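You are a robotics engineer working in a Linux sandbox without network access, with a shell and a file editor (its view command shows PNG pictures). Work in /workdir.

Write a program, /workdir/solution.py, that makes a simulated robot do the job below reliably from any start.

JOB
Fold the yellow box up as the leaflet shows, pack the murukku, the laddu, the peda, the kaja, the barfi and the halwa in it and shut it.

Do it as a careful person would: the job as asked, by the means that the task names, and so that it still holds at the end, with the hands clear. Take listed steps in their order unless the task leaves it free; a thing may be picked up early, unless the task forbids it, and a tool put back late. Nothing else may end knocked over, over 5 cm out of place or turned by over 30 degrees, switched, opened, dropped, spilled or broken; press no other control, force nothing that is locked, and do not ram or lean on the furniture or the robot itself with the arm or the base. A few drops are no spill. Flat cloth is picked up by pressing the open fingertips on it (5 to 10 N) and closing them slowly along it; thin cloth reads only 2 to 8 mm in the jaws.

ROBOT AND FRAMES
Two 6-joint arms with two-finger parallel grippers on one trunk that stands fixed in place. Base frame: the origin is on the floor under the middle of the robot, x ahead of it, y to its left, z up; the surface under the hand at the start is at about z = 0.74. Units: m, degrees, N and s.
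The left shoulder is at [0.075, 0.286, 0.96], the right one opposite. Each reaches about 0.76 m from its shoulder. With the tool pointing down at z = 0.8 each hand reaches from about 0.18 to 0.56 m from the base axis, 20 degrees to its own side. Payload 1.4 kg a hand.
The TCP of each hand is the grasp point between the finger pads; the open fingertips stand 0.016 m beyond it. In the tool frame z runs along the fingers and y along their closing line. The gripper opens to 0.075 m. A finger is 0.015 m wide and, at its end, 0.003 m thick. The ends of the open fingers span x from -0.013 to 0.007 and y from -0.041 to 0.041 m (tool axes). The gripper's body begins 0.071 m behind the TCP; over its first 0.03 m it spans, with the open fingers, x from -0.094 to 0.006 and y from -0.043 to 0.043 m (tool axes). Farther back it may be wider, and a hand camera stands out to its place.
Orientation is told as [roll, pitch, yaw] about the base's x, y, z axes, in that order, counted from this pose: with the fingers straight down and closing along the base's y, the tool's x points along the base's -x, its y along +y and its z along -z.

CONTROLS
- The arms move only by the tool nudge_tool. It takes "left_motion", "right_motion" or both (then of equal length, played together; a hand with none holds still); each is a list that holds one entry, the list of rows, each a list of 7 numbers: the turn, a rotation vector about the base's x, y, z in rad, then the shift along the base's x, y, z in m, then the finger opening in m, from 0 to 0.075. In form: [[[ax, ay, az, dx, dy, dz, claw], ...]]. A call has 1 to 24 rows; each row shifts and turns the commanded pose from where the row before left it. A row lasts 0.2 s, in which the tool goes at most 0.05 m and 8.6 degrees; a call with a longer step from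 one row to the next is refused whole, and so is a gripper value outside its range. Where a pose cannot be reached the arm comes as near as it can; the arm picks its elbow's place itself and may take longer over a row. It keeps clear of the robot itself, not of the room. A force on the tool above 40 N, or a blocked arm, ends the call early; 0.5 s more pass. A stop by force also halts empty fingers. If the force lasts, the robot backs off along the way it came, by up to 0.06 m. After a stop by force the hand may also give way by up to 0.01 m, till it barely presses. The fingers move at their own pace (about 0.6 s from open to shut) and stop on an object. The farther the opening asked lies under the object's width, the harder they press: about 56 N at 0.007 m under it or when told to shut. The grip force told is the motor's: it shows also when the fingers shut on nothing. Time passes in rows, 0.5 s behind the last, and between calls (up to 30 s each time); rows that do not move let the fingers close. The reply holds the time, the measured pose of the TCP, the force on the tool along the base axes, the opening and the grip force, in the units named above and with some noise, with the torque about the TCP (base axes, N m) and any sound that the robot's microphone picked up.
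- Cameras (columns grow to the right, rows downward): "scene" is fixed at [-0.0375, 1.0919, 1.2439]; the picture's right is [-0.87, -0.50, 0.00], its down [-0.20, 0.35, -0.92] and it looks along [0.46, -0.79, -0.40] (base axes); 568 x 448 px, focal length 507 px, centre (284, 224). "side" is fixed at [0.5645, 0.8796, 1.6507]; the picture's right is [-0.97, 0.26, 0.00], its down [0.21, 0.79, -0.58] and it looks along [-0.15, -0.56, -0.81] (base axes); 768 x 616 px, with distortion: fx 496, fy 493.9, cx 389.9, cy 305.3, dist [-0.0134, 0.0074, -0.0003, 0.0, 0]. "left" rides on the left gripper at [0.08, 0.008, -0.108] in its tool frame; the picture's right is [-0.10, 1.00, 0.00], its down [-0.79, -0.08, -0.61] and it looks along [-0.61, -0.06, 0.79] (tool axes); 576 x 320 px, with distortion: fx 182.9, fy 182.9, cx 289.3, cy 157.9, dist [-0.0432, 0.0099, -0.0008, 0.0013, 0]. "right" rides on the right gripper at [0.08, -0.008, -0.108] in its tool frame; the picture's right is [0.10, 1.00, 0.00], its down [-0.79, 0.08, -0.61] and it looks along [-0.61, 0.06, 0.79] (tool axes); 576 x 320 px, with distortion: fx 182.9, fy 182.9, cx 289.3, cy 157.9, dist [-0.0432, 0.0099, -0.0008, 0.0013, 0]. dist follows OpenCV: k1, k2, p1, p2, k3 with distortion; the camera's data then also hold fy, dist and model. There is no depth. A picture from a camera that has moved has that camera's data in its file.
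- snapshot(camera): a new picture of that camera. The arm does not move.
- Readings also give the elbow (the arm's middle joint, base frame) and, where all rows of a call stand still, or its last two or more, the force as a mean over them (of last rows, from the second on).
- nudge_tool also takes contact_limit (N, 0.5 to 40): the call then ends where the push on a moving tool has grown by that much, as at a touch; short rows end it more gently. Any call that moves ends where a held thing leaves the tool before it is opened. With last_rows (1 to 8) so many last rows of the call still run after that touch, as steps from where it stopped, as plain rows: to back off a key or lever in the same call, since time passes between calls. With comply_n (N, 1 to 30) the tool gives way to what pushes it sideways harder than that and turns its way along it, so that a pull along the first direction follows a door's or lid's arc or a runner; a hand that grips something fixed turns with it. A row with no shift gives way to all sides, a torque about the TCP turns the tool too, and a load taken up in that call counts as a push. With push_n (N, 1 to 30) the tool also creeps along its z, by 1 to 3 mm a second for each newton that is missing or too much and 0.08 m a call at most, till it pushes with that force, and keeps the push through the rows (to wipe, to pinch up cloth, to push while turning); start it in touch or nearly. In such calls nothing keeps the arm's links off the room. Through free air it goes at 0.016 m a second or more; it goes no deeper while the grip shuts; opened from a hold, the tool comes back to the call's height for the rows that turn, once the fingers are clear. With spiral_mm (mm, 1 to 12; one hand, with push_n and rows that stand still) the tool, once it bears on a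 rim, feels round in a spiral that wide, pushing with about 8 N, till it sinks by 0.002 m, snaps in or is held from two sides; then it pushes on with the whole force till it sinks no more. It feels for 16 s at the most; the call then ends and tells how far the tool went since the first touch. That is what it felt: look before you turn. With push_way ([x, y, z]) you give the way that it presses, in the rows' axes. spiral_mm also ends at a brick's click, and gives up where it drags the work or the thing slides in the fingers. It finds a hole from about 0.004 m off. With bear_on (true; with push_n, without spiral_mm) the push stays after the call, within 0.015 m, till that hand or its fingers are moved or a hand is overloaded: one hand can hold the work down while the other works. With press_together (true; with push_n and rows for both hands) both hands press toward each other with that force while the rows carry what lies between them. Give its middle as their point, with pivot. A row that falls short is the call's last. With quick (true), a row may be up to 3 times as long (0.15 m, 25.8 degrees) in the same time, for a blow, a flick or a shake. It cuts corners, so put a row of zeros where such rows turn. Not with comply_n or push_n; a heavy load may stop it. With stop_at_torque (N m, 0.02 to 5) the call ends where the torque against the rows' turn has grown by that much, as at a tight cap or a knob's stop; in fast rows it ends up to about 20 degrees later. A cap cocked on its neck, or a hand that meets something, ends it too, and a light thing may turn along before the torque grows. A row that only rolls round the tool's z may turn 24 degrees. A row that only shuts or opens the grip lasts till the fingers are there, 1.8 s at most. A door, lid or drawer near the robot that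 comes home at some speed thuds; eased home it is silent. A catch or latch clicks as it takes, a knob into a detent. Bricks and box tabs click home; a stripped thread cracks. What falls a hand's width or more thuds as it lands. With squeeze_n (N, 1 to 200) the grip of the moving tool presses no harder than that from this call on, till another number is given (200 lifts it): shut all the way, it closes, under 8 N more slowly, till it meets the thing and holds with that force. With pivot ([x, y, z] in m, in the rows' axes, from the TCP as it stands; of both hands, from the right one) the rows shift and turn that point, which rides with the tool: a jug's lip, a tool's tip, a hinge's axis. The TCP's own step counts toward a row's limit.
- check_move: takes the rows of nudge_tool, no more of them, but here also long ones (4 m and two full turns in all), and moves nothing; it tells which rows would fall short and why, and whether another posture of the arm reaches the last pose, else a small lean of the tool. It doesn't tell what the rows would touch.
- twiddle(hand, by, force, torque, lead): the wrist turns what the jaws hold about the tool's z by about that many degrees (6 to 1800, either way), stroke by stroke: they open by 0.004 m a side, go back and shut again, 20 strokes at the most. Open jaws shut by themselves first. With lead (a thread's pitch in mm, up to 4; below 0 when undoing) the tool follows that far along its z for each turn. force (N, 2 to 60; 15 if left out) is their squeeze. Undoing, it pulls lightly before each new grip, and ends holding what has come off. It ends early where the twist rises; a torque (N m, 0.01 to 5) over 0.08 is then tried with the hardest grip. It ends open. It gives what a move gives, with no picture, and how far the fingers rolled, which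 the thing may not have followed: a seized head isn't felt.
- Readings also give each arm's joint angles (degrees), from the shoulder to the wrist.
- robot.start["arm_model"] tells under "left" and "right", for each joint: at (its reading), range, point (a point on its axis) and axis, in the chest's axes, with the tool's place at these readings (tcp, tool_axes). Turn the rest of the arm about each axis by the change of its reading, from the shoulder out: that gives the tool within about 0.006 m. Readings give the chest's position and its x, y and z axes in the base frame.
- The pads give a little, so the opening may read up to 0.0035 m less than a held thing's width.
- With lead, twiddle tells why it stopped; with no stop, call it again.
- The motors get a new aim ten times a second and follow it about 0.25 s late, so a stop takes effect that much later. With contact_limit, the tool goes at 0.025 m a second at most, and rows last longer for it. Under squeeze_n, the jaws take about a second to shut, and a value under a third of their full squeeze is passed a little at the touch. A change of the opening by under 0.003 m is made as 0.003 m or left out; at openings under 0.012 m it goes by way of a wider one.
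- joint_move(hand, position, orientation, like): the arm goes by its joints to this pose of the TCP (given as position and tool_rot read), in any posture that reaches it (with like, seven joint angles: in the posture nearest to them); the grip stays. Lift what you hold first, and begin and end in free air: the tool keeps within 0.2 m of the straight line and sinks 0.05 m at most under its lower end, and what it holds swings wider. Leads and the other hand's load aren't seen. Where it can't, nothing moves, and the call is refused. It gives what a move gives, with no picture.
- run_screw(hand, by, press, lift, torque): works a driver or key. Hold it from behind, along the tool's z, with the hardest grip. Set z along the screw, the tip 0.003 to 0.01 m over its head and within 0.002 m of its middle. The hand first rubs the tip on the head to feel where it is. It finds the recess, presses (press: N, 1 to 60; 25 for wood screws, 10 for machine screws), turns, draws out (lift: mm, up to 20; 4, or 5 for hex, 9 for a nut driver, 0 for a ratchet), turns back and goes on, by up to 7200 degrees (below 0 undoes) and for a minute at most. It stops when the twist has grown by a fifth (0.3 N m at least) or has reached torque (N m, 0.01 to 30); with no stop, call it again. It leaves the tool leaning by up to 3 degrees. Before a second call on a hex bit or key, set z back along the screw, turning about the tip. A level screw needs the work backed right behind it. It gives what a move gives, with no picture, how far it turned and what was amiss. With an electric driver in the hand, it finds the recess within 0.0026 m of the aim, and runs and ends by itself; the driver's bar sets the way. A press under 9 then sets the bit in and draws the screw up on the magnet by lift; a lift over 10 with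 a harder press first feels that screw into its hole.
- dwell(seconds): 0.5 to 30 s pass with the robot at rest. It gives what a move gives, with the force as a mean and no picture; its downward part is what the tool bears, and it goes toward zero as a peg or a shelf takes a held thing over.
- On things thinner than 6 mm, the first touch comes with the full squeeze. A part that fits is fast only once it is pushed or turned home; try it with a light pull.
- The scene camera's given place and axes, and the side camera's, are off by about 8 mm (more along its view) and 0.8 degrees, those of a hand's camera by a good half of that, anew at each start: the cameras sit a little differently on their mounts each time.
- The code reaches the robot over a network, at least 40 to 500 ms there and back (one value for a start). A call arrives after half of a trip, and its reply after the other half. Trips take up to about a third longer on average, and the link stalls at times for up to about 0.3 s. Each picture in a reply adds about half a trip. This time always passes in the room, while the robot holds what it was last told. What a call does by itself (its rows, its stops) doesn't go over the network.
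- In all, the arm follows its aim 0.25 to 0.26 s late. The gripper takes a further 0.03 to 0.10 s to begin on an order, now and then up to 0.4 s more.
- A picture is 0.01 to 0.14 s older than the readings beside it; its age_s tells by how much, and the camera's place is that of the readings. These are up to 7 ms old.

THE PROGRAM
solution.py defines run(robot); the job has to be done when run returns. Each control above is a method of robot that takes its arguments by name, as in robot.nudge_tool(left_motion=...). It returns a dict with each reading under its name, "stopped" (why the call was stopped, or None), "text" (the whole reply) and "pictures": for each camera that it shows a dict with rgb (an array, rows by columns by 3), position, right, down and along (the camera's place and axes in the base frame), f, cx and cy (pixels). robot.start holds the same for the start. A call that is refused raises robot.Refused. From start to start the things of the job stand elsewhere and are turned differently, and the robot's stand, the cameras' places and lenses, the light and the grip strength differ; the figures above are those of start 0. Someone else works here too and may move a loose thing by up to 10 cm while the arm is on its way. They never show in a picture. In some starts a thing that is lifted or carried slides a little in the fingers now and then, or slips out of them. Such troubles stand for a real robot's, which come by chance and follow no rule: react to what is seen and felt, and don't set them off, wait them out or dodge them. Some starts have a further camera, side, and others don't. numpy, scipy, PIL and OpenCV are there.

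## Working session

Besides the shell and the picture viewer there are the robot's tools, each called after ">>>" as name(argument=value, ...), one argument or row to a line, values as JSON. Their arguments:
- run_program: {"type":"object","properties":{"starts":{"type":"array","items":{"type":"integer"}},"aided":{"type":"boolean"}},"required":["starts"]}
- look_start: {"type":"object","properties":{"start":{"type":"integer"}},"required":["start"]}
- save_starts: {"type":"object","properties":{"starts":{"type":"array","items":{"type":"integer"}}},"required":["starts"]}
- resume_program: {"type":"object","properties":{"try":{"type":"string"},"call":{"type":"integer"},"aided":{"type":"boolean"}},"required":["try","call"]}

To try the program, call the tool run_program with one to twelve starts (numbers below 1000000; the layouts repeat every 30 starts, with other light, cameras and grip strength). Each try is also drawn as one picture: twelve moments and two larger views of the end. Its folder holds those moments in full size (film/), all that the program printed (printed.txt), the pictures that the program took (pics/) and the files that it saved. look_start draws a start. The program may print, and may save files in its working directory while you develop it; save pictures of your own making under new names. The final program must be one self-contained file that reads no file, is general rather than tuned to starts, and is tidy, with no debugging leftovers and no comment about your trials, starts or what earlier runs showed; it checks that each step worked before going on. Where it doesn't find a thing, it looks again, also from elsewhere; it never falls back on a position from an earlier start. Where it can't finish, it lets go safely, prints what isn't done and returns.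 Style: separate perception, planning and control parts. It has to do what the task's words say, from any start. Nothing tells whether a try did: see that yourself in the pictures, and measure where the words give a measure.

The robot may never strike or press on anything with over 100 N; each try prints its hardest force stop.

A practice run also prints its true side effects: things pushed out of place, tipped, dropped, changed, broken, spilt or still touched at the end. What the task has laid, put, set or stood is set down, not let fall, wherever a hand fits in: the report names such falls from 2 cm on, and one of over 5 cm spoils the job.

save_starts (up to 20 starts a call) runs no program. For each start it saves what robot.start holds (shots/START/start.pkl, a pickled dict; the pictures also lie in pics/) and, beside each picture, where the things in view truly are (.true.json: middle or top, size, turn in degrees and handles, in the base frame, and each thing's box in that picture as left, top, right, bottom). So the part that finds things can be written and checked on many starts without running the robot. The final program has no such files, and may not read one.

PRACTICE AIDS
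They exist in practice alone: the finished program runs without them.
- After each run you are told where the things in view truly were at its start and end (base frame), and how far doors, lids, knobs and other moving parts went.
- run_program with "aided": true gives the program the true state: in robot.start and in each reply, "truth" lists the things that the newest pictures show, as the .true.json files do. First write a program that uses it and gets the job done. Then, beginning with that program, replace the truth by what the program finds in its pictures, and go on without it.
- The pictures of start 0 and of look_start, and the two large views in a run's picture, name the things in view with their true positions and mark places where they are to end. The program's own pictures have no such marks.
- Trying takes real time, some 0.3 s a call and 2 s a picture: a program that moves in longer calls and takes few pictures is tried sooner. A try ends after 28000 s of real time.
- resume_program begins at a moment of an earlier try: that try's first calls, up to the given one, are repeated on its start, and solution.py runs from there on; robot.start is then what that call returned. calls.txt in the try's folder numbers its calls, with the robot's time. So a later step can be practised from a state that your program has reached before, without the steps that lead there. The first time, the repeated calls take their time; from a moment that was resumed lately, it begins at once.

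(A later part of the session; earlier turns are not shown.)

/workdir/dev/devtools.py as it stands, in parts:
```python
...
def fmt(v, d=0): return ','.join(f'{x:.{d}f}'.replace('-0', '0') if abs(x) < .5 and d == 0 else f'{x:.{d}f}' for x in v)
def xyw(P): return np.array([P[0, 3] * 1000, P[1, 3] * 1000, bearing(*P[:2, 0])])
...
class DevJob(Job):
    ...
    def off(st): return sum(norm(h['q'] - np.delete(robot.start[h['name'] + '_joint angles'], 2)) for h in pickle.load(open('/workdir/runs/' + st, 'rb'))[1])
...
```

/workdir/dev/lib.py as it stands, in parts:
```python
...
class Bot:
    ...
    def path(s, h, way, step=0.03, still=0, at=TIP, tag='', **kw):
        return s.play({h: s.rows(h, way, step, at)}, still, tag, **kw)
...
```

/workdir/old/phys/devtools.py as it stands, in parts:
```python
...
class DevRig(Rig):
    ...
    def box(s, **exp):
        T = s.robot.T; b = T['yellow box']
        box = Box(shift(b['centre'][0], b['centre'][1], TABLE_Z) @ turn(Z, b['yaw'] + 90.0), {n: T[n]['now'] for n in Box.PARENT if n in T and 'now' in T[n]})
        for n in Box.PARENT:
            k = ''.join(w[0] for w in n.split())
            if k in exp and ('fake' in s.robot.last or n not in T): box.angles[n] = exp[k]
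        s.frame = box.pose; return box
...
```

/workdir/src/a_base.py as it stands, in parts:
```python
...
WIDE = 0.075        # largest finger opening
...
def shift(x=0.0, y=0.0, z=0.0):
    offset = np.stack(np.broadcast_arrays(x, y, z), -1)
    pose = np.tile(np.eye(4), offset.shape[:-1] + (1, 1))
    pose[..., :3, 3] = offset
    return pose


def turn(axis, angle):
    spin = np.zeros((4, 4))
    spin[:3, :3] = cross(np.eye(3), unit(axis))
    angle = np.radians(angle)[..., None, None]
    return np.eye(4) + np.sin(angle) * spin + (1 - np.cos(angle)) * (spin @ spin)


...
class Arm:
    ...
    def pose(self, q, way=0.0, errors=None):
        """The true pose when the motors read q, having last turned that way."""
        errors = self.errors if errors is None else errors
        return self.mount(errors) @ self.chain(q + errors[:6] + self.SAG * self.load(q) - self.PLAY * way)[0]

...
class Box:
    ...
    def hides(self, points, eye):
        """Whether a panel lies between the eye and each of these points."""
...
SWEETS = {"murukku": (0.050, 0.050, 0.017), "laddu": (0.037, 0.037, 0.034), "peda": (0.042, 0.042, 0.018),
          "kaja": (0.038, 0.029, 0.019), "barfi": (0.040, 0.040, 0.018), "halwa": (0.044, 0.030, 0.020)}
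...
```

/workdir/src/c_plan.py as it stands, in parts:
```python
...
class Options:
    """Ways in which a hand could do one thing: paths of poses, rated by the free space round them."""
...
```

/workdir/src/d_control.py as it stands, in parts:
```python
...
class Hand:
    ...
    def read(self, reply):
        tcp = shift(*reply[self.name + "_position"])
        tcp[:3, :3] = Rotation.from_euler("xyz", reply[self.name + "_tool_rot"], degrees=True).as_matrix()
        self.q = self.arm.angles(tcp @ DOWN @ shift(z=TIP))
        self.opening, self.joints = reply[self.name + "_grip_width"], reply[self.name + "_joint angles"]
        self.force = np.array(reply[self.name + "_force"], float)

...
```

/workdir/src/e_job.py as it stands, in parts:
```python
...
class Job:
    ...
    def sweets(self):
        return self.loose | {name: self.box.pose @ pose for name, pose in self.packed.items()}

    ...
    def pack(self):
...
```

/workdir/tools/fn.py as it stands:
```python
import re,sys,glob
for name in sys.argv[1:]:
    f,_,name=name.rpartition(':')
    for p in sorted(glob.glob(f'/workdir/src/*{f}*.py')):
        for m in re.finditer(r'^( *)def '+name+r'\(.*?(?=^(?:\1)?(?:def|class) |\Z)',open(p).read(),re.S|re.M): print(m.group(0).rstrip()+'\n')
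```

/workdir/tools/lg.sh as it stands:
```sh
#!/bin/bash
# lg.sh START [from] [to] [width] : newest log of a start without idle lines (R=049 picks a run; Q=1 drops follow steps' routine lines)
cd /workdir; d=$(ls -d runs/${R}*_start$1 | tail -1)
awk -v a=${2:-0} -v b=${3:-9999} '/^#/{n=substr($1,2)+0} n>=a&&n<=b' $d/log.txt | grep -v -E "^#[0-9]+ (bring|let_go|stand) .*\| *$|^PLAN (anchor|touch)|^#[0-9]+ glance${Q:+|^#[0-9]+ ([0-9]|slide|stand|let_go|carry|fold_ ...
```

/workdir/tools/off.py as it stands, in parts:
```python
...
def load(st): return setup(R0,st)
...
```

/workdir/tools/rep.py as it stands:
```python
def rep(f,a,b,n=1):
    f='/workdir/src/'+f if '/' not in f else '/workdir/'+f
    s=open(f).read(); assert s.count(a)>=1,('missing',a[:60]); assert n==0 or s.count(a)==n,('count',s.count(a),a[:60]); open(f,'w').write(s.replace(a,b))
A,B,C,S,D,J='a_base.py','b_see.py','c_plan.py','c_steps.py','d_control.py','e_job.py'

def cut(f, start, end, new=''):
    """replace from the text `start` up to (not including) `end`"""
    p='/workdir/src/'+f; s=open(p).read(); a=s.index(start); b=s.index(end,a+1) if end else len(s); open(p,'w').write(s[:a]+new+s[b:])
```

View /workdir/view/a.png

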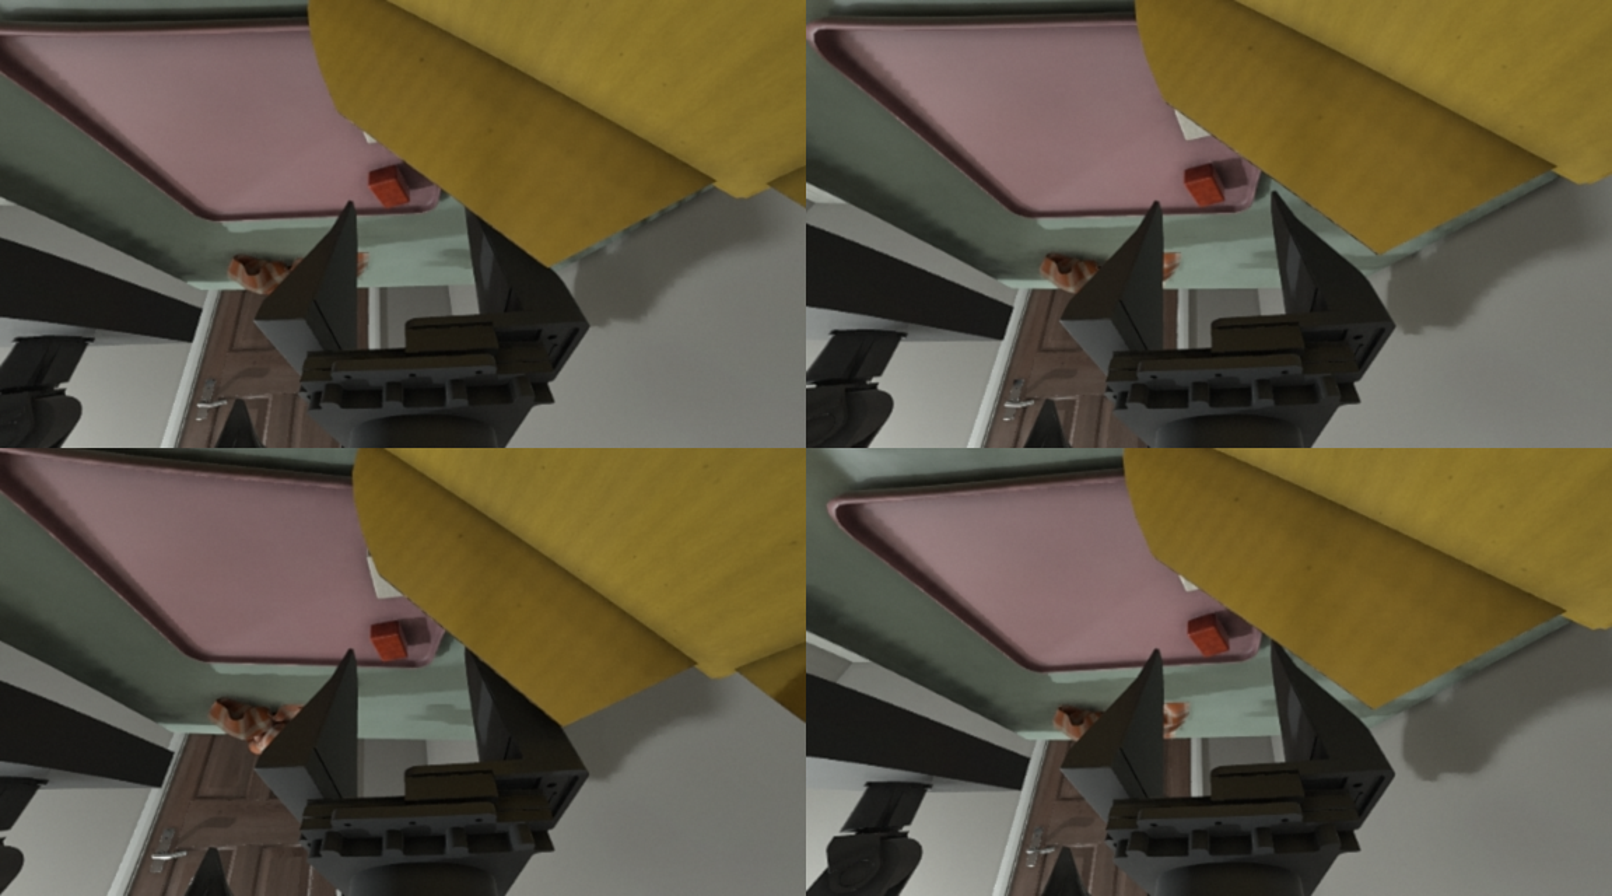

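```bash
cd /workdir; cat src/c_steps.py | sed -n '/^class Planner/,$p'
```

```text
class Planner:
    """Chooses the hands and their paths for each step. A plan holds the working hand first, then the helping one."""

    def __init__(self, hands):
        self.hands = hands
        self.pairs = [hands, hands[::-1]]
        self.fixed, self.tray, self.tray_edge = [], [], None

    def furnish(self, tray=None, leaflet=None):
        """Take note of where the tray and the leaflet are."""
        if tray is not None:
            self.tray = [Block(tray, TRAY * [-0.51, -0.51, 0.0], TRAY * [0.51, 0.51, 1.0]), Block(tray, [-0.115, -0.07, 0.0], [0.115, 0.075, 0.04])]
            self.tray_edge = apply(tray, TRAY * [[-0.5, 0.5, 0.0], [0.5, 0.5, 0.0]]).T[:2]
        if leaflet is not None:
            self.fixed = [Block(np.eye(4), [leaflet[0] - 0.01, leaflet[1] - 0.005, 0.7], [1.0, 1.2, 1.02])]

    def blocks(self, box=None, without=()):
        return self.fixed + self.tray + (panel_blocks(box, without) if box else [])

    def places(self, box, x, reluctance):
        """Poses for the box about this far ahead and just clear of the tray, best first. Its own pose is among them."""
        def gaps(poses):
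            shape = Box(poses, box.angles if box.angles["left side"] > 60.0 else {})
            balls = np.pad(shape.edges(slice(None, None, 3))[0], ((0, 0), (0, 0), (0, 1)))
            beside = np.where(balls[..., 2] < TABLE_Z + 0.045, balls[..., 1] - np.interp(balls[..., 0], *self.tray_edge), 1.0)
            return np.min([beside] + [block.gaps(balls) for block in self.fixed], (0, 2))

        ys, rated = np.arange(0.0, 0.4, 0.004), []
        for ahead, yaw in itertools.product((0.0, -0.015, 0.015, -0.03, 0.03), (0.0, 5.0, -10.0, 10.0)):
            poses = shift(x + ahead, ys, TABLE_Z) @ turn(Z, yaw)
            rated += list(poses[gaps(poses) > 0.026][:13:6])
        rated += [box.pose] * bool(gaps(box.pose[None])[0] > 0.0)
        costs = [abs(pose[0, 3] - x) / 0.015 + abs(pose[1, 3]) / 0.03 + max(pose[1, 3] - 0.22, 0.0) / 0.012 + abs(bearing(*pose[:2, 0])) / 7.0
                 - reluctance * (pose is box.pose) + 4.0 * self.hands[0].variety * DICE.random() for pose in rated]
        return [rated[k] for k in np.argsort(costs)[:40]]

    def views(self, box, targets, wish):
        """Poses from which the cameras see their targets. The wish gives the left hand's lean, yaw and distance."""
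        ahead, left, yaw, distance = grid(*(value + step * np.arange(-2, 3) for value, step in zip(wish, (10, 10, 20))),
                                          wish[3] * np.array([1.0, 1.2, 1.4]))
        costs = ((ahead - wish[0]) ** 2 + (left - wish[1]) ** 2 + (yaw - wish[2]) ** 2 / 4) / 600 + 2.0 * distance / wish[3]
        options = []
        for hand, target in zip(self.hands, targets):
            sight = hand.arm.eye[:3, 3] + np.outer(distance, unit([-0.36, 0.0, 1.0]))
            poses = shift(*target) @ leaning(ahead, hand.side * left, hand.side * yaw) @ shift(*-sight.T)
            options.append(Options(hand, np.stack([poses, shift(z=-0.03) @ poses], 1), costs, self.blocks(box)))
        return {hand: path[0] for hand, path in best_pair([options, options[::-1]], "look").items()}

    def move(self, box, target):
        return self.carry(box, target) if box.braced() else self.slide(box, target)

    def slide(self, box, target):
        """Both hands stand on the flat card and slide it."""
        options = []
        for hand in self.hands:
            spots = [(u, 0.05) for u in (-0.06, -0.02, 0.02, 0.06)]
            if box.angles[hand.name + " side"] < 3.0:
                spots = [(-0.12, 0.075), (-0.04, 0.12), (0.02, 0.12)]
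            poses, costs = press_poses(box.pose, np.array(spots) * [1, hand.side])
            costs += 3.0 * np.abs(apply(inverse(box.pose), poses[:, :3, 3])[:, 0] - 0.02)
            free = Options(hand, poses[:, None], costs, self.blocks(box), keep=500)
            paths = np.concatenate([free.paths, target @ inverse(box.pose) @ free.paths], 1)
            options.append(Options(hand, paths, 1.0 - free.scores, self.blocks()))
        return best_pair([options, options[::-1]], "slide the box")

    def carry(self, box, target):
        """Both hands come in from the sides, take the box between them and go out again at the target."""
        options, move = [], target @ inverse(box.pose)
        ahead, left, yaw = grid((0, 12, 24, 34, 42), (8, 16, 24), (-60, -30, 0, 30, 60))
        for hand in self.hands:
            inward = -hand.side * box.pose[:3, 1]
            axes = box.pose @ leaning(ahead, -hand.side * left, yaw)
            touch = placed(axes, apply(box.pose, [0.0, hand.side * 0.098, 0.036]) - bulge(axes, inward) * inward)
            aside = shift(*(-0.022 * inward)) @ touch
            options.append(Options(hand, np.stack([aside, touch, move @ touch, move @ aside], 1), 1.0 + axes[:, 2, 2], self.blocks()))
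        return best_pair([options], "move the box")

    def with_hold(self, box, stroke, costs, force, touched, spots, swept=()):
        """Options for one hand to make one of the stroke's paths and for the other to hold the floor down on one of the spots."""
        holds, awkward = press_poses(box.pose, spots)
        return [(Options(worker, stroke.poses, costs, self.blocks(box, touched), stroke.grips, force),
                 Options(helper, holds[:, None], awkward, [*self.blocks(box), *swept], force=-HOLD * Z)) for worker, helper in self.pairs]

    def raise_side(self, box, name):
        side, ahead, choices = side_of(name), np.arange(0.0, 31.0, 5.0), []
        for along in (-0.015, -0.05):
            stroke = side_stroke(box, name, (box.pose @ shift(along) @ leaning(ahead, -2.0 * side))[:, None], 0.0, 140.0)
            stroke = Stroke(stroke.poses[:, SIDE_KEYS], *(part[SIDE_KEYS] for part in stroke[1:]))
            stroke.poses[:, 1:4] = rocking(box, name, along)
            stroke.poses[:, 0] = shift(*(0.007 * side * box.pose[:3, 1])) @ stroke.poses[:, 1]
            spots = [(along + offset, -side * 0.025) for offset in (-0.025, 0.0, 0.025)]
            pushes = np.where(np.array(SIDE_KEYS) < 130, 6.0, 10.0)[:, None] * stroke.ways
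            choices += self.with_hold(box, stroke, ahead / 60 - 8.0 * along, stroke.forces + pushes, (name,), spots)
        return best_pair(choices, "raise the " + name)

    def fold_ear(self, box, name, last):
        """The fingers lean outward and turn along with the ear by some share of its angle."""
        side, angles = side_of(name), ear_angles(box, name, last)
        ahead, left, yaw, share = (column[:, None] for column in grid((0, 12, 24, 34), range(6, 31, 6), range(-150, 151, 25), (0.0, 0.3, 0.6)))
        axes = box.pose @ leaning(ahead, -side * left, yaw - share * box.frame(name)[2, 1] * np.clip(angles - 60.0, -60.0, 60.0))
        stroke = ear_stroke(box, name, axes, angles)
        costs = 3.0 * (1.0 + axes[:, 0, 2, 2]) + jam_risk(box, name, stroke.poses, angles)
        spots = [(u, -side * v) for u in (-0.06, -0.02, 0.02, 0.06) for v in (0.02, 0.05)]
        return best_pair(self.with_hold(box, stroke, costs, 2.0 * stroke.ways, (name, Box.PARENT[name]), spots), "fold the " + name)

    def tip_over(self, box):
        """One hand takes the box by a front ear and tips it over the front wall's hinge."""
        hinge, options = box.frame("front wall", 0.0), []
        moves = hinge @ turn(Y, np.linspace(0.0, 50.0, 11)) @ inverse(hinge)
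        pinches = np.concatenate([box.frame(hand.name + " front ear") @ pinch_poses(
            [(r, -hand.side * t) for r in (0.026, 0.037, 0.048) for t in (0.017, 0.024)], hand.side * 90 + np.arange(-37.5, 38.0, 7.5))
            for hand in self.hands])
        for hand in self.hands:
            free = Options(hand, pinches[:, None] @ shift(z=np.linspace(0.0, -0.06, 4)), np.zeros(len(pinches)), self.blocks(box), 0.034)
            costs = 0.5 * (3.0 + free.paths[:, 0, 2, 2]) - free.scores
            options.append(Options(hand, moves @ free.paths[:, :1], costs, self.blocks(), force=-6.0 * Z))
        return best_one(options, "tip the box")

    def roll_front(self, box):
        left, yaw, across = grid((-8, -4, 0, 4, 8), (-90, 90), (-0.054, -0.024, 0.0, 0.024, 0.054))
        axes = (box.pose @ shift(y=across) @ leaning(2.0, left, yaw))[:, None]
        stroke = front_stroke(box, axes, [(0,) * 8] + ROLL, 0.0)
        stroke.poses[:, 0, :3, 3] -= 0.012 * box.pose[:3, 0]
        stroke.poses[:, 200:, 2, 3] += 0.012
        spots = [(u, v) for u in (0.005, 0.025, 0.045) for v in (-0.055, -0.04, -0.025, -0.01, 0.01, 0.025, 0.04, 0.055)]
        swept = [panel_block(box.folded({"front wall": 90.0, "wall top": top}), "inner wall").grown(0.006) for top in range(-15, 106, 15)]
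        return best_pair(self.with_hold(box, stroke, np.abs(left) / 12 + np.abs(across), 3.5 * stroke.ways + stroke.forces,
                                        FRONT + FRONT_EARS, spots, swept + side_blocks(box, 0.004)), "roll the front wall")

    def lift_lid(self, box, target):
        """One hand draws the box to the target by its front wall and tilts it; the other reaches under a wing."""
        moved, choices = box.at(target), []
        ahead, left, yaw = grid((0, 8, 16, 24, 32), (45, 55, 65, 75), (-20, 0, 20))
        totals = np.r_[23.0, np.linspace(23.0, 130.0, 9)]
        held = lid_course(box.at(np.array([box.pose, target, tilted(target, 17.0)])), np.array([7.0, 128.0, 7.0]))
        pinches = front_pinches(box)
        for worker, helper in self.pairs:
            axes = target @ leaning(0.0, -worker.side * left) @ turn(-Y, ahead) @ turn(Z, yaw)
            stroke = lid_stroke(moved, axes[:, None], worker.side, totals)
            stroke.poses[:, 0] = stroke.poses[:, 0] @ shift(z=-0.06)
            blocks = self.blocks(lid_course(moved, np.maximum(totals, 31.0)), (worker.name + " wing", "lid"))
            choices.append((Options(worker, stroke.poses, (ahead + 75 - left) / 70, blocks, 0.0, 2.0 * stroke.ways),
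                            Options(helper, held.pose @ inverse(box.pose) @ pinches[:, None], 0.5 * (1.0 + pinches[:, 2, 2]),
                                    self.blocks(held, FRONT + FRONT_EARS) + side_blocks(held, 0.004), 0.04)))
        return best_pair(choices, "lift the lid")

    def crease_wings(self, box):
        """Both wings are bitten at once, so that neither hand turns the box."""
        options = []
        for hand in self.hands:
            name = hand.name + " wing"
            paths, costs = bites(box, name, -hand.side * np.array([0.08, 0.1, 0.12]), -hand.side * np.arange(-40, 51, 10), 108.0)
            options.append(Options(hand, paths, costs, self.blocks(box, (name, "lid")), BITE))
        return best_pair([options], "crease the wings")

    def crease_tuck(self, box):
        """One hand bites the tuck flap while the other holds the front wall."""
        paths, costs = bites(box, "tuck flap", (-0.04, 0.0, 0.04), np.arange(-60, 61, 15), 122.0)
        pinches = front_pinches(box)
        return best_pair([(Options(worker, paths, costs, self.blocks(box, ("tuck flap", "lid")), BITE),
                           Options(helper, pinches[:, None] @ shift(z=np.array([-0.05, 0.0])), 0.5 * (1.0 + pinches[:, 2, 2]),
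                                   self.blocks(box, FRONT + FRONT_EARS) + side_blocks(box, 0.004), 0.04))
                          for worker, helper in self.pairs], "crease the tuck flap")

    def pack(self, box, loose, packed):
        """Share the free spots out among the loose sweets and give the plan for the first of them."""
        waiting, sweets = [name for name in SWEETS if name in loose], loose | {name: box.pose @ pose for name, pose in packed.items()}
        spots = apply(box.pose, free_spots(packed))
        scores, plans = np.full((len(waiting), len(spots)), -100.0), {}
        for (k, name), hand in itertools.product(enumerate(waiting), self.hands):
            options, numbers = transfers(hand, name, sweets[name], spots, self.fixed + panel_blocks(box) + sweet_blocks(sweets, waiting[:k + 1]))
            for spot, best in zip(*np.unique(numbers, return_index=True)):
                if options.scores[best] > scores[k, spot]:
                    scores[k, spot], plans[k, spot] = options.scores[best], {hand: options.paths[best]}
        spot = linear_sum_assignment(scores, maximize=True)[1][0]
        note('pack', waiting[0], spot, scores[linear_sum_assignment(scores, maximize=True)])  # DEV
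        if (0, spot) not in plans:
            raise Failure("no hand has room to pack the " + waiting[0])
        return plans[0, spot]

    def lower_lid(self, box):
        first, last = grid((12, 20, 28, 36), (4, 12, 20))
        options = []
        for hand in self.hands:
            stroke, course = wing_stroke(box, hand.side, first[:, None], last[:, None])
            blocks = self.blocks(course, (hand.name + " wing", hand.name + " side", "lid"))
            options.append(Options(hand, stroke.poses, 1.0 + stroke.poses[:, :, 2, 2].mean(1), blocks, 0.0, stroke.forces + 6.0 * stroke.ways))
        return best_pair([options], "lower the lid")

    def tuck_in(self, box):
        """One hand stands behind the box as a stop while the other tucks the flap in."""
        ahead, left, yaw, across = (column[:, None] for column in grid((25, 32), (-12, 0, 12), (-90, 90), (-0.04, 0.0, 0.04)))
        stroke = tuck_stroke(box, ahead, left, yaw, across)
        costs = (np.abs(left) / 60 + 3.0 * np.abs(across) + (32 - ahead) / 70)[:, 0]
        back = box.pose[:3, 0]
        axes = box.pose @ leaning(*grid((0, 8, 16), (-25, -12, 0, 12, 25), (-60, -30, 0, 30, 60)))
        stops = placed(axes, apply(box.pose, [0.089, 0.0, 0.03]) + np.maximum(bulge(axes, -back), bulge(axes, -back, 0.024)) * back)
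        stops = np.stack([shift(*(0.012 * back)) @ stops, stops], 1)
        return best_pair([(Options(worker, stroke.poses, costs, self.blocks(), stroke.grips, stroke.forces),
                           Options(helper, stops, 1.0 + axes[:, 2, 2], self.blocks())) for worker, helper in self.pairs], "tuck the flap in")

    def press_lid(self, box):
        """Both hands press on the shut lid's front corners, where the flap and the wings stiffen it."""
        options = []
        for hand in self.hands:
            poses, costs = press_poses(box.pose @ shift(z=0.05), [(-0.062, 0.06 * hand.side), (-0.05, 0.075 * hand.side)])
            options.append(Options(hand, poses[:, None], costs, self.blocks(), force=-7.0 * Z))
        return best_pair([options], "press the lid")
```

```bash
cd /workdir; sed -n '/^class Box/,$p' src/a_base.py; python3 tools/fn.py b_see.py:View
```

```text
class Box:
    """The box as a tree of flat panels: where it lies and how far each hinge is folded."""

    PANELS = list(pattern())
    PARENT = {name: panel[0] for name, panel in pattern().items()}
    FLAT = {name: shift(u / 1000, v / 1000, CARD / 2) @ turn(Z, way) for name, (_, u, v, way, _) in pattern().items()}
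    OUTLINE = {name: np.array(panel[4]) / 1000 for name, panel in pattern().items()}
    SAMPLES = edge_samples()
    OWNERS = SAMPLES[:, 0].astype(int)
    RIMS = np.array([name.endswith(("side", "ear")) for name in PANELS])[OWNERS]    # cut edges that come to face upward
    LATCHED = {"front wall": 90.0, "wall top": 82.0, "inner wall": 98.0, "left front ear": 90.0, "right front ear": 90.0}

    def __init__(self, pose, angles=None):
        self.pose = pose
        self.angles = dict.fromkeys(self.PANELS, 0.0) | (angles or {})

    def folded(self, angles):
        return Box(self.pose, self.angles | angles)

    def at(self, pose):
        return Box(pose, self.angles)

    def braced(self):
        """Whether the ears stiffen the sides enough for the box to be carried between two hands."""
        return min(self.angles[name] for name in self.PANELS if name.endswith("ear")) > 50.0

    @classmethod
    def hangs_on(cls, name, hinges):
        return name is not None and (name in hinges or cls.hangs_on(cls.PARENT[name], hinges))

    @classmethod
    def moved_by(cls, hinges):
        """Which of the edge samples these hinges move."""
        return np.array([cls.hangs_on(name, hinges) for name in cls.PANELS])[cls.OWNERS]

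    def frame(self, name, angle=None):
        """A panel's pose, if need be at other angles of its own hinge."""
        parent = self.PARENT[name]
        if parent is None:
            return self.pose @ self.FLAT[name]
        angle = self.angles[name] if angle is None else angle
        return self.frame(parent) @ (inverse(self.FLAT[parent]) @ self.FLAT[name]) @ turn(-Y, angle)

    def frames(self):
        return np.stack(np.broadcast_arrays(*map(self.frame, self.PANELS)), -3)

    def edges(self, chosen=slice(None)):
        """The edge samples' places, their ways out of their panels, and the panels' normals."""
        frames, (_, r, t, out_r, out_t) = self.frames()[..., self.OWNERS[chosen], :3, :], self.SAMPLES[chosen].T[..., None]
        return frames[..., 3] + r * frames[..., 0] + t * frames[..., 1], out_r * frames[..., 0] + out_t * frames[..., 1], frames[..., 2]

    def held(self):
        """The angles of those hinges that other panels keep in place."""
        held = self.LATCHED if self.angles["front wall"] > 84.0 and self.angles["inner wall"] > 85.0 else {}
        if self.angles["back wall"] + self.angles["lid"] > 138.0:
            held = held | {"back wall": 89.5} | {hand + " wing": 89.0 for hand in HANDS if self.angles[hand + " wing"] > 80.0}
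        return held | ({"tuck flap": 92.0} if self.angles["lid"] > 76.0 and self.angles["tuck flap"] > 85.0 else {})

    def hides(self, points, eye):
        """Whether a panel lies between the eye and each of these points."""
        hidden = np.zeros(len(points), bool)
        for into, outline in zip(inverse(self.frames()), self.OUTLINE.values()):
            near, far = apply(into, eye), apply(into, points)
            crossings = (near + (far - near) * (abs(near[2]) / (abs(near[2]) + np.abs(far[:, 2:]))))[:, :2]
            hidden |= (np.sign(near[2]) * far[:, 2] < -0.0005) & ((crossings > outline.min(0)) & (crossings < outline.max(0))).all(1)
        return hidden

    def corners(self, name):
        return apply(self.frame(name), np.pad(self.OUTLINE[name], ((0, 0), (0, 1))))

    def holds(self, pose):
        """Whether a sweet at this pose lies on the floor, inside the walls."""
        return (np.abs(inverse(self.pose) @ pose)[:2, 3] < (0.076, 0.086)).all()


# Length, width and height of the sweets, in the order of packing.
SWEETS = {"murukku": (0.050, 0.050, 0.017), "laddu": (0.037, 0.037, 0.034), "peda": (0.042, 0.042, 0.018),
          "kaja": (0.038, 0.029, 0.019), "barfi": (0.040, 0.040, 0.018), "halwa": (0.044, 0.030, 0.020)}
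ROUND = ("murukku", "laddu", "peda")
TRAY = np.array([0.28, 0.20, 0.014])
TRAY_Z = TABLE_Z + 0.004    # the tray's floor
```

```bash
cd /workdir; sed -n '/^def sweet_blocks/,/^class Planner/p' src/c_steps.py; grep -n "^def " src/c_steps.py; sed -n '/^class View/,/^def /p' src/b_see.py; ls runs/094_start130/*.pkl; cat tools/off.py; cat tools/plans.py
```

```text
def sweet_blocks(sweets, without=()):
    return [Block(pose, np.multiply(SWEETS[name], [-0.45, -0.45, 0.0]), np.multiply(SWEETS[name], [0.45, 0.45, 1.0]))
            for name, pose in sweets.items() if name not in without]


def free_spots(packed):
    """The places in the box that the packed sweets leave free, moved aside where one of them lies in the way."""
    taken = np.reshape([pose[:2, 3] for pose in packed.values()], (-1, 2))
    spots = np.delete(SLOTS, linear_sum_assignment(cdist(taken, SLOTS))[1], 0)
    for _ in range(30):
        apart = spots[:, None] - np.r_[spots, taken]
        spots = spots + 0.4 * (unit(apart) * np.maximum(0.052 - norm(apart), 0.0)[..., None]).sum(1)
        spots = np.clip(spots, (-0.04, -0.06), (0.046, 0.06))
    return np.c_[spots, np.full(len(spots), CARD)]


def transfers(hand, name, pose, spots, blocks):
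    """Options to take a sweet to one of the spots, with the number of the spot for each."""
    length, width, height = SWEETS[name]
    radial, *onward = (bearing(*(point[:2] - hand.arm.points[0, :2])) for point in [pose[:3, 3], *spots])
    own = bearing(*pose[:2, 0])
    heading, ahead, left = grid(radial + np.arange(-60, 61, 20) if name in ROUND else own + np.arange(0, 360, 90),
                                (0, 12, 22, 30, 37, 44, 51), (-30, -20, -10, 0, 10, 20, 30))
    axes = turn(Z, heading) @ leaning(ahead, left)
    depths = np.minimum((height / 2 - 0.003 - bulge(axes, -Z) - (width / 2 + 0.004) * np.abs(axes[:, 2, 1:2])) / -axes[:, 2, 2:3], 0.01)
    grasps = placed(axes, apply(pose, [0.0, 0.0, height / 2]) + depths * axes[:, :3, 2])
    costs = ahead / 150 + np.abs(left) / 15 + 1.5 * (name == "kaja") * (np.abs(wrap(heading - own, 180.0)) > 45.0)
    takes = Options(hand, shift(z=np.array([0.08, 0.03, 0.0])) @ grasps[:, None], costs, blocks, min(length + 0.026, WIDE), keep=24)
    take, spot, spin = (column.astype(int) for column in grid(range(24), range(len(spots)), range(-60, 61, 20)))
    take, spot, spin = (column[take < len(takes.scores)] for column in (take, spot, spin))
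    moves = shift(*spots[spot].T) @ turn(Z, np.array(onward)[spot] - radial + spin) @ shift(*-pose[:3, 3])
    puts = Options(hand, moves[:, None] @ takes.paths[take], np.abs(spin) / 400 - takes.scores[take], blocks, length + 0.01, keep=len(take))
    puts.paths = np.concatenate([takes.paths[take[puts.numbers]], puts.paths], 1)
    return puts, spot[puts.numbers]


def correction(name, planned, found):
    """The small move from a sweet's planned pose to where a close look has found it, or None if a new plan is needed."""
    spin = 0.0 if name in ROUND else wrap(turn_between(planned, found)[2], 90.0 if name == "barfi" else 180.0)
    if norm((found - planned)[:3, 3]) > 0.012 or abs(spin) > 25.0:
        return None
    return placed(turn(Z, spin / 2) @ planned, found[:3, 3]) @ inverse(planned)


def first_plan(poses, planning):
    """The first of these poses of the box for which a plan is found, and that plan."""
    for pose in poses:
        with contextlib.suppress(Failure):
            return pose, planning(pose)
    raise Failure("the hands have no room, wherever the box lies")


class Planner:
21:def sprung(angle):
26:def rocking(box, name, along):
36:def side_stroke(box, name, axes, first, last):
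48:def ear_angles(box, name, last):
52:def ear_stroke(box, name, axes, angles):
61:def jam_risk(box, name, poses, angles):
70:def front_stroke(box, axes, keys, depth):
89:def front_keys(box):
100:def front_pinches(box):
106:def lid_course(box, totals):
112:def lid_stroke(box, axes, side, totals):
119:def bites(box, name, spots, slants, last):
134:def wing_stroke(box, side, first, last):
157:def tuck_stroke(box, ahead, left, yaw, across):
168:def sweet_blocks(sweets, without=()):
173:def free_spots(packed):
184:def transfers(hand, name, pose, spots, blocks):
204:def correction(name, planned, found):
212:def first_plan(poses, planning):
class View:
    """A picture of a hand's camera. Balls (x, y, z, radius) cover what the other arm hides."""

    def __init__(self, picture, arm, way, opening, balls):
        self.arm, self.way = arm, way
        self.q = arm.angles(told_pose(picture) @ inverse(arm.eye))
        self.focal, self.centre = np.array([picture["f"], picture["fy"]]), np.array([picture["cx"], picture["cy"]]) - 0.5
        self.distortion = np.array(picture["dist"], float)
        self.wobble = np.zeros(6)
        self.settle()
        red, green, blue = cv2.split(cv2.GaussianBlur(np.asarray(picture["rgb"], np.float32), (0, 0), 0.8) + 4.0)
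        self.tint = np.log(np.dstack([red / green, blue / green]))
        self.seen = self.unhidden(opening, balls)
        self.tint -= self.cast()
        self.chroma = red - blue
        self.yellow = np.where(self.tint[..., 1] < -0.48, self.seen, -self.seen)
        shade, disc = np.log(np.maximum(self.chroma, 4.0)), cv2.getStructuringElement(cv2.MORPH_ELLIPSE, (9, 9))
        card = cv2.morphologyEx(np.maximum(self.yellow, 0.0), cv2.MORPH_CLOSE, disc)
        self.grooves = cv2.morphologyEx(shade, cv2.MORPH_BLACKHAT, disc) * card
        self.slopes = (cv2.Sobel(shade, -1, 1, 0) + 1j * cv2.Sobel(shade, -1, 0, 1)) / 8.0 * cv2.erode(card, np.ones((5, 5), np.uint8))

    def camera(self, errors, wobble):
        return self.arm.camera(self.q, self.way, errors) @ shift(*wobble[:3]) @ turn_by(wobble[3:])

    def settle(self):
        self.pose = self.camera(self.arm.errors, self.wobble)

    def cast(self):
        """The picture's colour cast, judged by the table top, which is what a camera's first picture shows most of."""
        cells = table_cells(TABLE_Z)[:130:3, 40:-40:3]
        cells = cells[self.sample(self.seen, cells) > 0.0]
        casts = np.transpose([self.sample(self.tint[..., k], cells) for k in range(2)]) - TINTS[0][1:]
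        if self.arm.cast is None:
            greys = np.r_[casts[np.abs(casts[:, 1]) < 0.42], np.zeros((1, 2))]
            self.arm.cast = greys[(cdist(greys, greys) < 0.06).sum(1).argmax()]
        casts = casts[norm(casts - self.arm.cast) < 0.2]
        return np.median(casts, 0) if len(casts) > 60 else self.arm.cast

    def unhidden(self, opening, balls):
        mask = np.ones(self.tint.shape[:2], np.uint8)
        finger = np.array([(0.004, 0, 0.002), (-0.01, 0, 0.002), (0.006, 0.022, -0.076), (0.006, 0, -0.076), (-0.09, 0, -0.071),
                           (-0.09, 0.02, -0.076)]) + opening / 2 * Y
        palm = np.transpose(grid((0.006, -0.05), (-0.046, 0.046), (-0.073, -0.136)))
        for part in (finger, finger * [1, -1, 1], palm):
            cv2.fillConvexPoly(mask, cv2.convexHull(self.pixels(apply(self.arm.pose(self.q, self.way), part)).astype(np.int32)), 0)
        for ball in balls[apply(inverse(self.pose), balls[:, :3])[:, 2] > 0.02]:
            rim = ball[:3] + (ball[3] + 0.008) * unit(np.transpose(grid(*[(-1, 0, 1)] * 3)))
            cv2.fillConvexPoly(mask, cv2.convexHull(self.pixels(rim).astype(np.int32)), 0)
        return cv2.erode(mask, np.ones((13, 13), np.uint8), borderValue=0).astype(np.float32)

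    def pixels(self, points):
        local = (points - self.pose[:3, 3]) @ self.pose[:3, :3]
        x, y = np.moveaxis(local[..., :2] / np.maximum(local[..., 2:], 0.2 * norm(local)[..., None]), -1, 0)
        (k1, k2, p1, p2, k3), square = self.distortion, np.minimum(x * x + y * y, 4.0)
        gain = 1.0 + square * (k1 + square * (k2 + square * k3))
        return self.centre + self.focal * np.stack([x * gain + 2 * p1 * x * y + p2 * (square + 2 * x * x),
                                                    y * gain + 2 * p2 * x * y + p1 * (square + 2 * y * y)], -1)

    def point(self, pixel, height):
        """What a pixel shows if it lies at that height."""
        flat = cv2.undistortPoints(((pixel - self.centre) / self.focal).reshape(1, 1, 2), np.eye(3), self.distortion)
        ray = self.pose[:3, :3] @ np.r_[flat.ravel(), 1.0]
        return self.pose[:3, 3] + ray * (height - self.pose[2, 3]) / min(ray[2], -1e-3)

    def sample(self, image, points, order=0):
        return map_coordinates(image, np.moveaxis(self.pixels(points)[..., ::-1], -1, 0), order=order)

    def labels(self):
        return cdist(self.tint.reshape(-1, 2), [tint[1:] for tint in TINTS]).argmin(1).reshape(self.seen.shape).astype(np.uint8)

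    def coloured(self, *colours):
        return np.array([tint[0] in colours for tint in TINTS], np.uint8)[self.labels] * (self.seen > 0.0)

    def cover(self, box):
        """The pixels that the box would cover."""
        mask = np.zeros_like(self.seen)
        for name in Box.PANELS:
            cv2.fillPoly(mask, [(8 * self.pixels(box.corners(name))).astype(np.int32)], 1.0, shift=3)
        return mask

    def outlines(self, box, chosen):
        """Edge samples on the panels' near faces and in their middles, a pixel's step across them, and which face upward."""
        points, outward, normals = box.edges(chosen)
        rays = points - self.pose[:3, 3]
        across = unit(cross(rays, cross(outward, normals)))
        across *= (np.sign((across * outward).sum(-1)) * norm(rays) / self.focal[0])[..., None]
        rims = (outward[..., 2] > 0.6) & Box.RIMS[chosen]
        return points - CARD / 2 * np.sign((normals * rays).sum(-1))[..., None] * normals, points, across, rims


def outline_votes(view, box, chosen, slack):
runs/094_start130/glance0035.pkl
runs/094_start130/glance0081.pkl
runs/094_start130/glance0099.pkl
runs/094_start130/glance0148.pkl
runs/094_start130/glance0161.pkl
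runs/094_start130/glance0183.pkl
runs/094_start130/glance0196.pkl
runs/094_start130/glance0219.pkl
runs/094_start130/glance0236.pkl
runs/094_start130/glance0260.pkl
runs/094_start130/glance0278.pkl
runs/094_start130/glance0299.pkl
runs/094_start130/glance0315.pkl
runs/094_start130/glance0324.pkl
runs/094_start130/glance0336.pkl
runs/094_start130/glance0346.pkl
runs/094_start130/glance0380.pkl
runs/094_start130/glance0400.pkl
runs/094_start130/glance0410.pkl
runs/094_start130/glance0422.pkl
runs/094_start130/glance0446.pkl
runs/094_start130/glance0454.pkl
runs/094_start130/glance0462.pkl
runs/094_start130/glance0470.pkl
runs/094_start130/look0077.pkl
runs/094_start130/look0094.pkl
runs/094_start130/look0144.pkl
runs/094_start130/look0157.pkl
runs/094_start130/look0179.pkl
runs/094_start130/look0192.pkl
runs/094_start130/look0215.pkl
runs/094_start130/look0232.pkl
runs/094_start130/look0256.pkl
runs/094_start130/look0274.pkl
runs/094_start130/look0295.pkl
runs/094_start130/look0311.pkl
runs/094_start130/look0321.pkl
runs/094_start130/look0332.pkl
runs/094_start130/look0342.pkl
runs/094_start130/look0375.pkl
runs/094_start130/look0396.pkl
runs/094_start130/look0406.pkl
runs/094_start130/look0418.pkl
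runs/094_start130/look0432.pkl
runs/094_start130/look0480.pkl
runs/094_start130/look0496.pkl
runs/094_start130/look0512.pkl
runs/094_start130/look0528.pkl
runs/094_start130/look0545.pkl
runs/094_start130/look0561.pkl
runs/094_start130/look0577.pkl
runs/094_start130/raw.pkl
runs/094_start130/state144.pkl
runs/094_start130/state157.pkl
runs/094_start130/state179.pkl
runs/094_start130/state192.pkl
runs/094_start130/state215.pkl
runs/094_start130/state232.pkl
runs/094_start130/state256.pkl
runs/094_start130/state274.pkl
runs/094_start130/state295.pkl
runs/094_start130/state31.pkl
runs/094_start130/state311.pkl
runs/094_start130/state321.pkl
runs/094_start130/state332.pkl
runs/094_start130/state342.pkl
runs/094_start130/state375.pkl
runs/094_start130/state396.pkl
runs/094_start130/state406.pkl
runs/094_start130/state418.pkl
runs/094_start130/state432.pkl
runs/094_start130/state480.pkl
runs/094_start130/state496.pkl
runs/094_start130/state512.pkl
runs/094_start130/state528.pkl
runs/094_start130/state545.pkl
runs/094_start130/state561.pkl
runs/094_start130/state577.pkl
runs/094_start130/state77.pkl
runs/094_start130/state94.pkl
runs/094_start130/sweets0436.pkl
runs/094_start130/sweets0439.pkl
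runs/094_start130/sweets0474.pkl
runs/094_start130/sweets0484.pkl
runs/094_start130/sweets0487.pkl
runs/094_start130/sweets0490.pkl
runs/094_start130/sweets0500.pkl
runs/094_start130/sweets0503.pkl
runs/094_start130/sweets0506.pkl
runs/094_start130/sweets0516.pkl
runs/094_start130/sweets0519.pkl
runs/094_start130/sweets0522.pkl
runs/094_start130/sweets0532.pkl
runs/094_start130/sweets0536.pkl
runs/094_start130/sweets0539.pkl
runs/094_start130/sweets0549.pkl
runs/094_start130/sweets0552.pkl
runs/094_start130/sweets0555.pkl
runs/094_start130/sweets0565.pkl
runs/094_start130/sweets0568.pkl
runs/094_start130/sweets0571.pkl
runs/094_start130/sweets0581.pkl
runs/094_start130/sweets0584.pkl
exec(open('/workdir/tools/src.py').read()); exec(open('/workdir/dev/devtools.py').read())
os.chdir('/tmp')
class R0: start={}; Refused=Exception
def load(st): return setup(R0,st)
def views_of(raw):
    out=[]
    for p,arm,way,op,balls in raw:
        p=dict(p); p['rgb']=cv2.imdecode(p['rgb'],1); out.append(View(p,blank(Arm,arm),way,op,balls))
    return out
# plans.py WHAT RUN.. : plans the step anew from the last state saved before it
exec(open('/workdir/tools/off.py').read())
import glob
what=sys.argv[1]
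MARK={'roll':'PLAN roll the','lid':'PLAN lift the lid','tuck':'PLAN crease the tuck','wings':'PLAN crease the wings','lower':'PLAN lower the','tuckin':'PLAN tuck the','tip':'PLAN tip the','rs':'PLAN raise the right','ls':'PLAN raise the left','rfe':'PLAN fold the right front','lfe':'PLAN fold the left front','rbe':'PLAN fold the right back','lbe':'PLAN fold the left back','pack':'PLAN pack','press':'PLAN press'}
NAME={v:k for k,v in KEY.items()}
for w in what.split(','):
  print('=====',w)
  for d in sorted(sum((glob.glob(f'/workdir/runs/{r}'+('' if '_' in r else '_start*')) for r in sys.argv[2:]),[])):
    n=None
    for l in open(d+'/log.txt'):
        m=re.match(r'#(\d+) (LOOK|DONE find)',l)
        if m: n=m.group(1)
        if l.startswith(MARK[w]): break
    else: continue
    if not os.path.exists(f'{d}/state{n}.pkl'): continue
    job,rig=load(f'{d[14:]}/state{n}.pkl'); P,box=job.planner,job.box; said=[]; note=lambda *a: said.append(' '.join(map(str,a[1:])))
    x,f,rel={'roll':(FAR,P.roll_front,1.8),'lid':(NEAR,lambda b:P.lift_lid(box,b.pose),0),'tuck':(NEAREST,P.crease_tuck,3),'wings':(NEAREST,P.crease_wings,1.8),'lower':(NEAREST,P.lower_lid,3),'tuckin':(NEAREST,P.tuck_in,4),'tip':(FARTHEST,P.tip_over,1.0),'press':(NEAREST,P.press_lid,20),
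      'rs':(NEAR-0.018*(P.tray_edge[1].max()>0),lambda b:P.raise_side(b,NAME[w]),1.8),'ls':(NEAR,lambda b:P.raise_side(b,NAME[w]),1.8)}.get(w) or (MIDDLE if 'f' in w else NEAR,lambda b:P.fold_ear(b,NAME[w],162.),1.8)
    places=P.places(box,x,rel); t0=time.time()
    try: pose,plan=first_plan(places,lambda p:f(box.at(p))); k=[p is pose for p in places].index(True); res=f"{k}{'*' if pose is box.pose else ' '} {fmt(xyw(pose))} {said[-1]}"
    except Failure: res='NONE'
    print(d[14:].replace('start',''),res,'| was',' '.join(l.split()[-4:]),f'{time.time()-t0:.0f}s',flush=True)
```

```bash
cd /workdir; mkdir -p old/ctx20a; cp src/* old/ctx20a/; python3 - <<'E'
exec(open('/workdir/tools/rep.py').read())
rep(S,'''def transfers(hand, name, pose, spots, blocks):
    """Options to take a sweet to one of the spots, with the number of the spot for each."""''','''def screened(box, pose, eyes):
    """For each place of a camera, the share of a sweet's surroundings that the box hides."""
    around = turn(Z, np.arange(0.0, 360.0, 45.0))[:, :3, 0]
    return np.mean([box.hides(eyes, pose[:3, 3] + 0.01 * Z + radius * way) for radius in (0.02, 0.045) for way in around], 0)


def transfers(hand, name, pose, box, spots, blocks):
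    """Options to take a sweet to one of the spots, with the number of the spot for each."""''')
rep(S,'''    takes = Options(hand, shift(z=np.array([0.08, 0.03, 0.0])) @ grasps[:, None], costs, blocks, min(length + 0.026, WIDE), keep=24)
''','''    paths = shift(z=np.array([0.08, 0.03, 0.0])) @ grasps[:, None]
    costs += 2.5 * np.sqrt(screened(box, pose, (paths[:, 0] @ hand.arm.eye)[:, :3, 3]))
    takes = Options(hand, paths, costs, blocks, min(length + 0.026, WIDE), keep=24)
''')
rep(S,'transfers(hand, name, sweets[name], spots, self.fixed','transfers(hand, name, sweets[name], box, spots, self.fixed')
E
cat > /tmp/pk.py <<'E'
exec(open('/workdir/tools/off.py').read())
for st in sys.argv[1:]:
    job,rig=load(st); P=job.planner
    print(st, {n:fmt(xyw(p)) for n,p in job.loose.items()}, list(job.packed))
    if not job.loose: continue
    note=lambda *a: print('  ',*a)
    plan=P.pack(job.box,job.loose,job.packed)
    (h,path),=plan.items()
    name=next(n for n in SWEETS if n in job.loose)
    print(h.name, fmt(path[0][:3,3]*1000), path[0][:3,2].round(2), screened(job.box,job.loose[name],(path[:1]@h.arm.eye)[:,:3,3]))
E
python3 /tmp/pk.py 094_start130/state496.pkl 094_start130/state577.pkl; R=094 tools/lg.sh 140 | grep -n "FAIL\|PLAN pack" | cut -c1-150;  ls runs/094_start140/state*
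```

```text
094_start130/state496.pkl {'barfi': '510,15,-78', 'halwa': '517,-71,-63'} ['murukku', 'laddu', 'kaja', 'peda']
   pack barfi 1 [1.1 1.7]
left 512,15,829 [ 0.4  0.1 -0.9] [0.]
094_start130/state577.pkl {'barfi': '511,15,-81', 'halwa': '517,-71,-63'} ['murukku', 'laddu', 'kaja', 'peda']
   pack barfi 1 [1.  1.7]
left 512,15,829 [ 0.4  0.1 -0.9] [0.]
281:PLAN pack murukku 2 [1.8 1.6 1.7 1.6 1.5 1.8]
287:PLAN pack laddu 2 [1.6 1.7 1.6 1.5 1.8]
293:PLAN pack peda 3 [1.7 1.6 1.5 1.6]
299:PLAN pack kaja 0 [1.6 1.5 1.6]
305:PLAN pack barfi 0 [1.4 1.6]
307:PLAN pack barfi 1 [1.6 1.6]
309:#468 FAIL the barfi is not where it was
315:PLAN pack barfi 1 [1.5 1.5]
321:PLAN pack halwa 0 [1.6]
runs/094_start140/state105.pkl
runs/094_start140/state154.pkl
runs/094_start140/state171.pkl
runs/094_start140/state192.pkl
runs/094_start140/state216.pkl
runs/094_start140/state230.pkl
runs/094_start140/state254.pkl
runs/094_start140/state278.pkl
runs/094_start140/state288.pkl
runs/094_start140/state299.pkl
runs/094_start140/state309.pkl
runs/094_start140/state32.pkl
runs/094_start140/state346.pkl
runs/094_start140/state365.pkl
runs/094_start140/state384.pkl
runs/094_start140/state394.pkl
runs/094_start140/state406.pkl
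runs/094_start140/state421.pkl
runs/094_start140/state45.pkl
runs/094_start140/state474.pkl
runs/094_start140/state503.pkl
runs/094_start140/state529.pkl
runs/094_start140/state550.pkl
runs/094_start140/state561.pkl
runs/094_start140/state92.pkl
```

```bash
cd /workdir; R=094 tools/lg.sh 114 | grep -n -B2 "FAIL\|STOP" | cut -c1-190 | head -120
```

```text
17-#52 raise_side l 10,25,5 e 0,0,1 F 0,10,18 r -15,-152,0 e -2,-1,1 F 4,-12,6
18-LAG  [r lag 2.2,-2.9,-3.4,-8.2,-5.0,2.9 92mm 16.1deg]
19:#54 STOP 40/40 t7.0 stopped in row 24 (right hand): the arm was blocked (hand on something outside); the commanded pose is now the measured one | 360,
--
172-#271 39/43 t2.5 r 59,-52,28 e 21,-6,7 F 5,2,0 | rbe=120
173-LAG  [r lag -0.4,-0.9,-1.3,-0.8,0.0,-0.8 21mm 3.2deg]
174:#273 STOP fold_ear stopped in row 12 (right hand): the arm was blocked; the commanded pose is now the measured one | rbe=68 rs=90
175:#273 FAIL stopped in row 12 (right hand): the arm was blocked; the commanded pose is now the measured one
176-LAG  [l lag 0.4,-0.5,0.7,-0.3,-0.4,-0.2 4mm 0.7deg]  [r lag 0.2,-0.8,-1.7,-1.1,0.8,-0.0 23mm 3.7deg]
177:#275 STOP retreat stopped in row 3 (right hand): the arm was blocked; the commanded pose is now the measured one
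--
226-PLAN roll the front wall l28:0.94 r3610:0.42 gap 22
227-LAG  [r lag -0.5,1.0,-4.7,-0.0,0.9,-1.0 27mm 4.2deg]
228:#368 STOP bring stopped in row 16 (right hand): the arm was blocked; the commanded pose is now the measured one
229:#368 FAIL stopped in row 16 (right hand): the arm was blocked; the commanded pose is now the measured one
--
234-PLAN roll the front wall l28:0.84 r3610:0.36 gap 22
235-LAG  [r lag 0.0,1.3,-4.7,0.7,-1.1,-0.9 19mm 3.2deg]
236:#380 STOP bring stopped in row 5 (right hand): the arm was blocked; the commanded pose is now the measured one
237:#380 FAIL stopped in row 5 (right hand): the arm was blocked; the commanded pose is now the measured one
--
242-PLAN roll the front wall l28:0.89 r3610:0.28 gap 22
243-LAG  [r lag -0.0,1.5,-3.1,1.0,-1.2,-0.8 5mm 1.7deg]
244:#392 STOP bring stopped in row 5 (right hand): the arm was blocked; the commanded pose is now the measured one
245:#392 FAIL stopped in row 5 (right hand): the arm was blocked; the commanded pose is now the measured one
--
250-PLAN roll the front wall l28:0.81 r3610:0.18 gap 22
251-LAG  [r lag -0.1,1.4,-3.9,1.3,-1.4,-0.9 10mm 2.1deg]
252:#404 STOP bring stopped in row 5 (right hand): the arm was blocked; the commanded pose is now the measured one
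253:#404 FAIL stopped in row 5 (right hand): the arm was blocked; the commanded pose is now the measured one
--
258-PLAN roll the front wall l24:0.78 r3610:0.18 gap 17
259-LAG  [r lag 0.5,1.5,-1.6,0.7,-1.1,1.1 11mm 1.9deg]
260:#416 STOP bring stopped in row 5 (right hand): the arm was blocked; the commanded pose is now the measured one
261:#416 FAIL stopped in row 5 (right hand): the arm was blocked; the commanded pose is now the measured one
--
272-PLAN roll the front wall l24:0.91 r3610:-0.24 gap 17
273-LAG  [r lag -0.5,1.1,-4.7,1.4,-1.2,-0.8 20mm 2.7deg]
274:#438 STOP bring stopped in row 7 (right hand): the arm was blocked; the commanded pose is now the measured one
275:#438 FAIL stopped in row 7 (right hand): the arm was blocked; the commanded pose is now the measured one
--
280-PLAN roll the front wall l24:0.69 r3586:0.08 gap 28
281-LAG  [r lag -0.3,1.0,-4.4,1.1,-1.5,0.6 20mm 2.7deg]
282:#449 STOP bring stopped in row 15 (right hand): the arm was blocked; the commanded pose is now the measured one
283:#449 FAIL stopped in row 15 (right hand): the arm was blocked; the commanded pose is now the measured one
```

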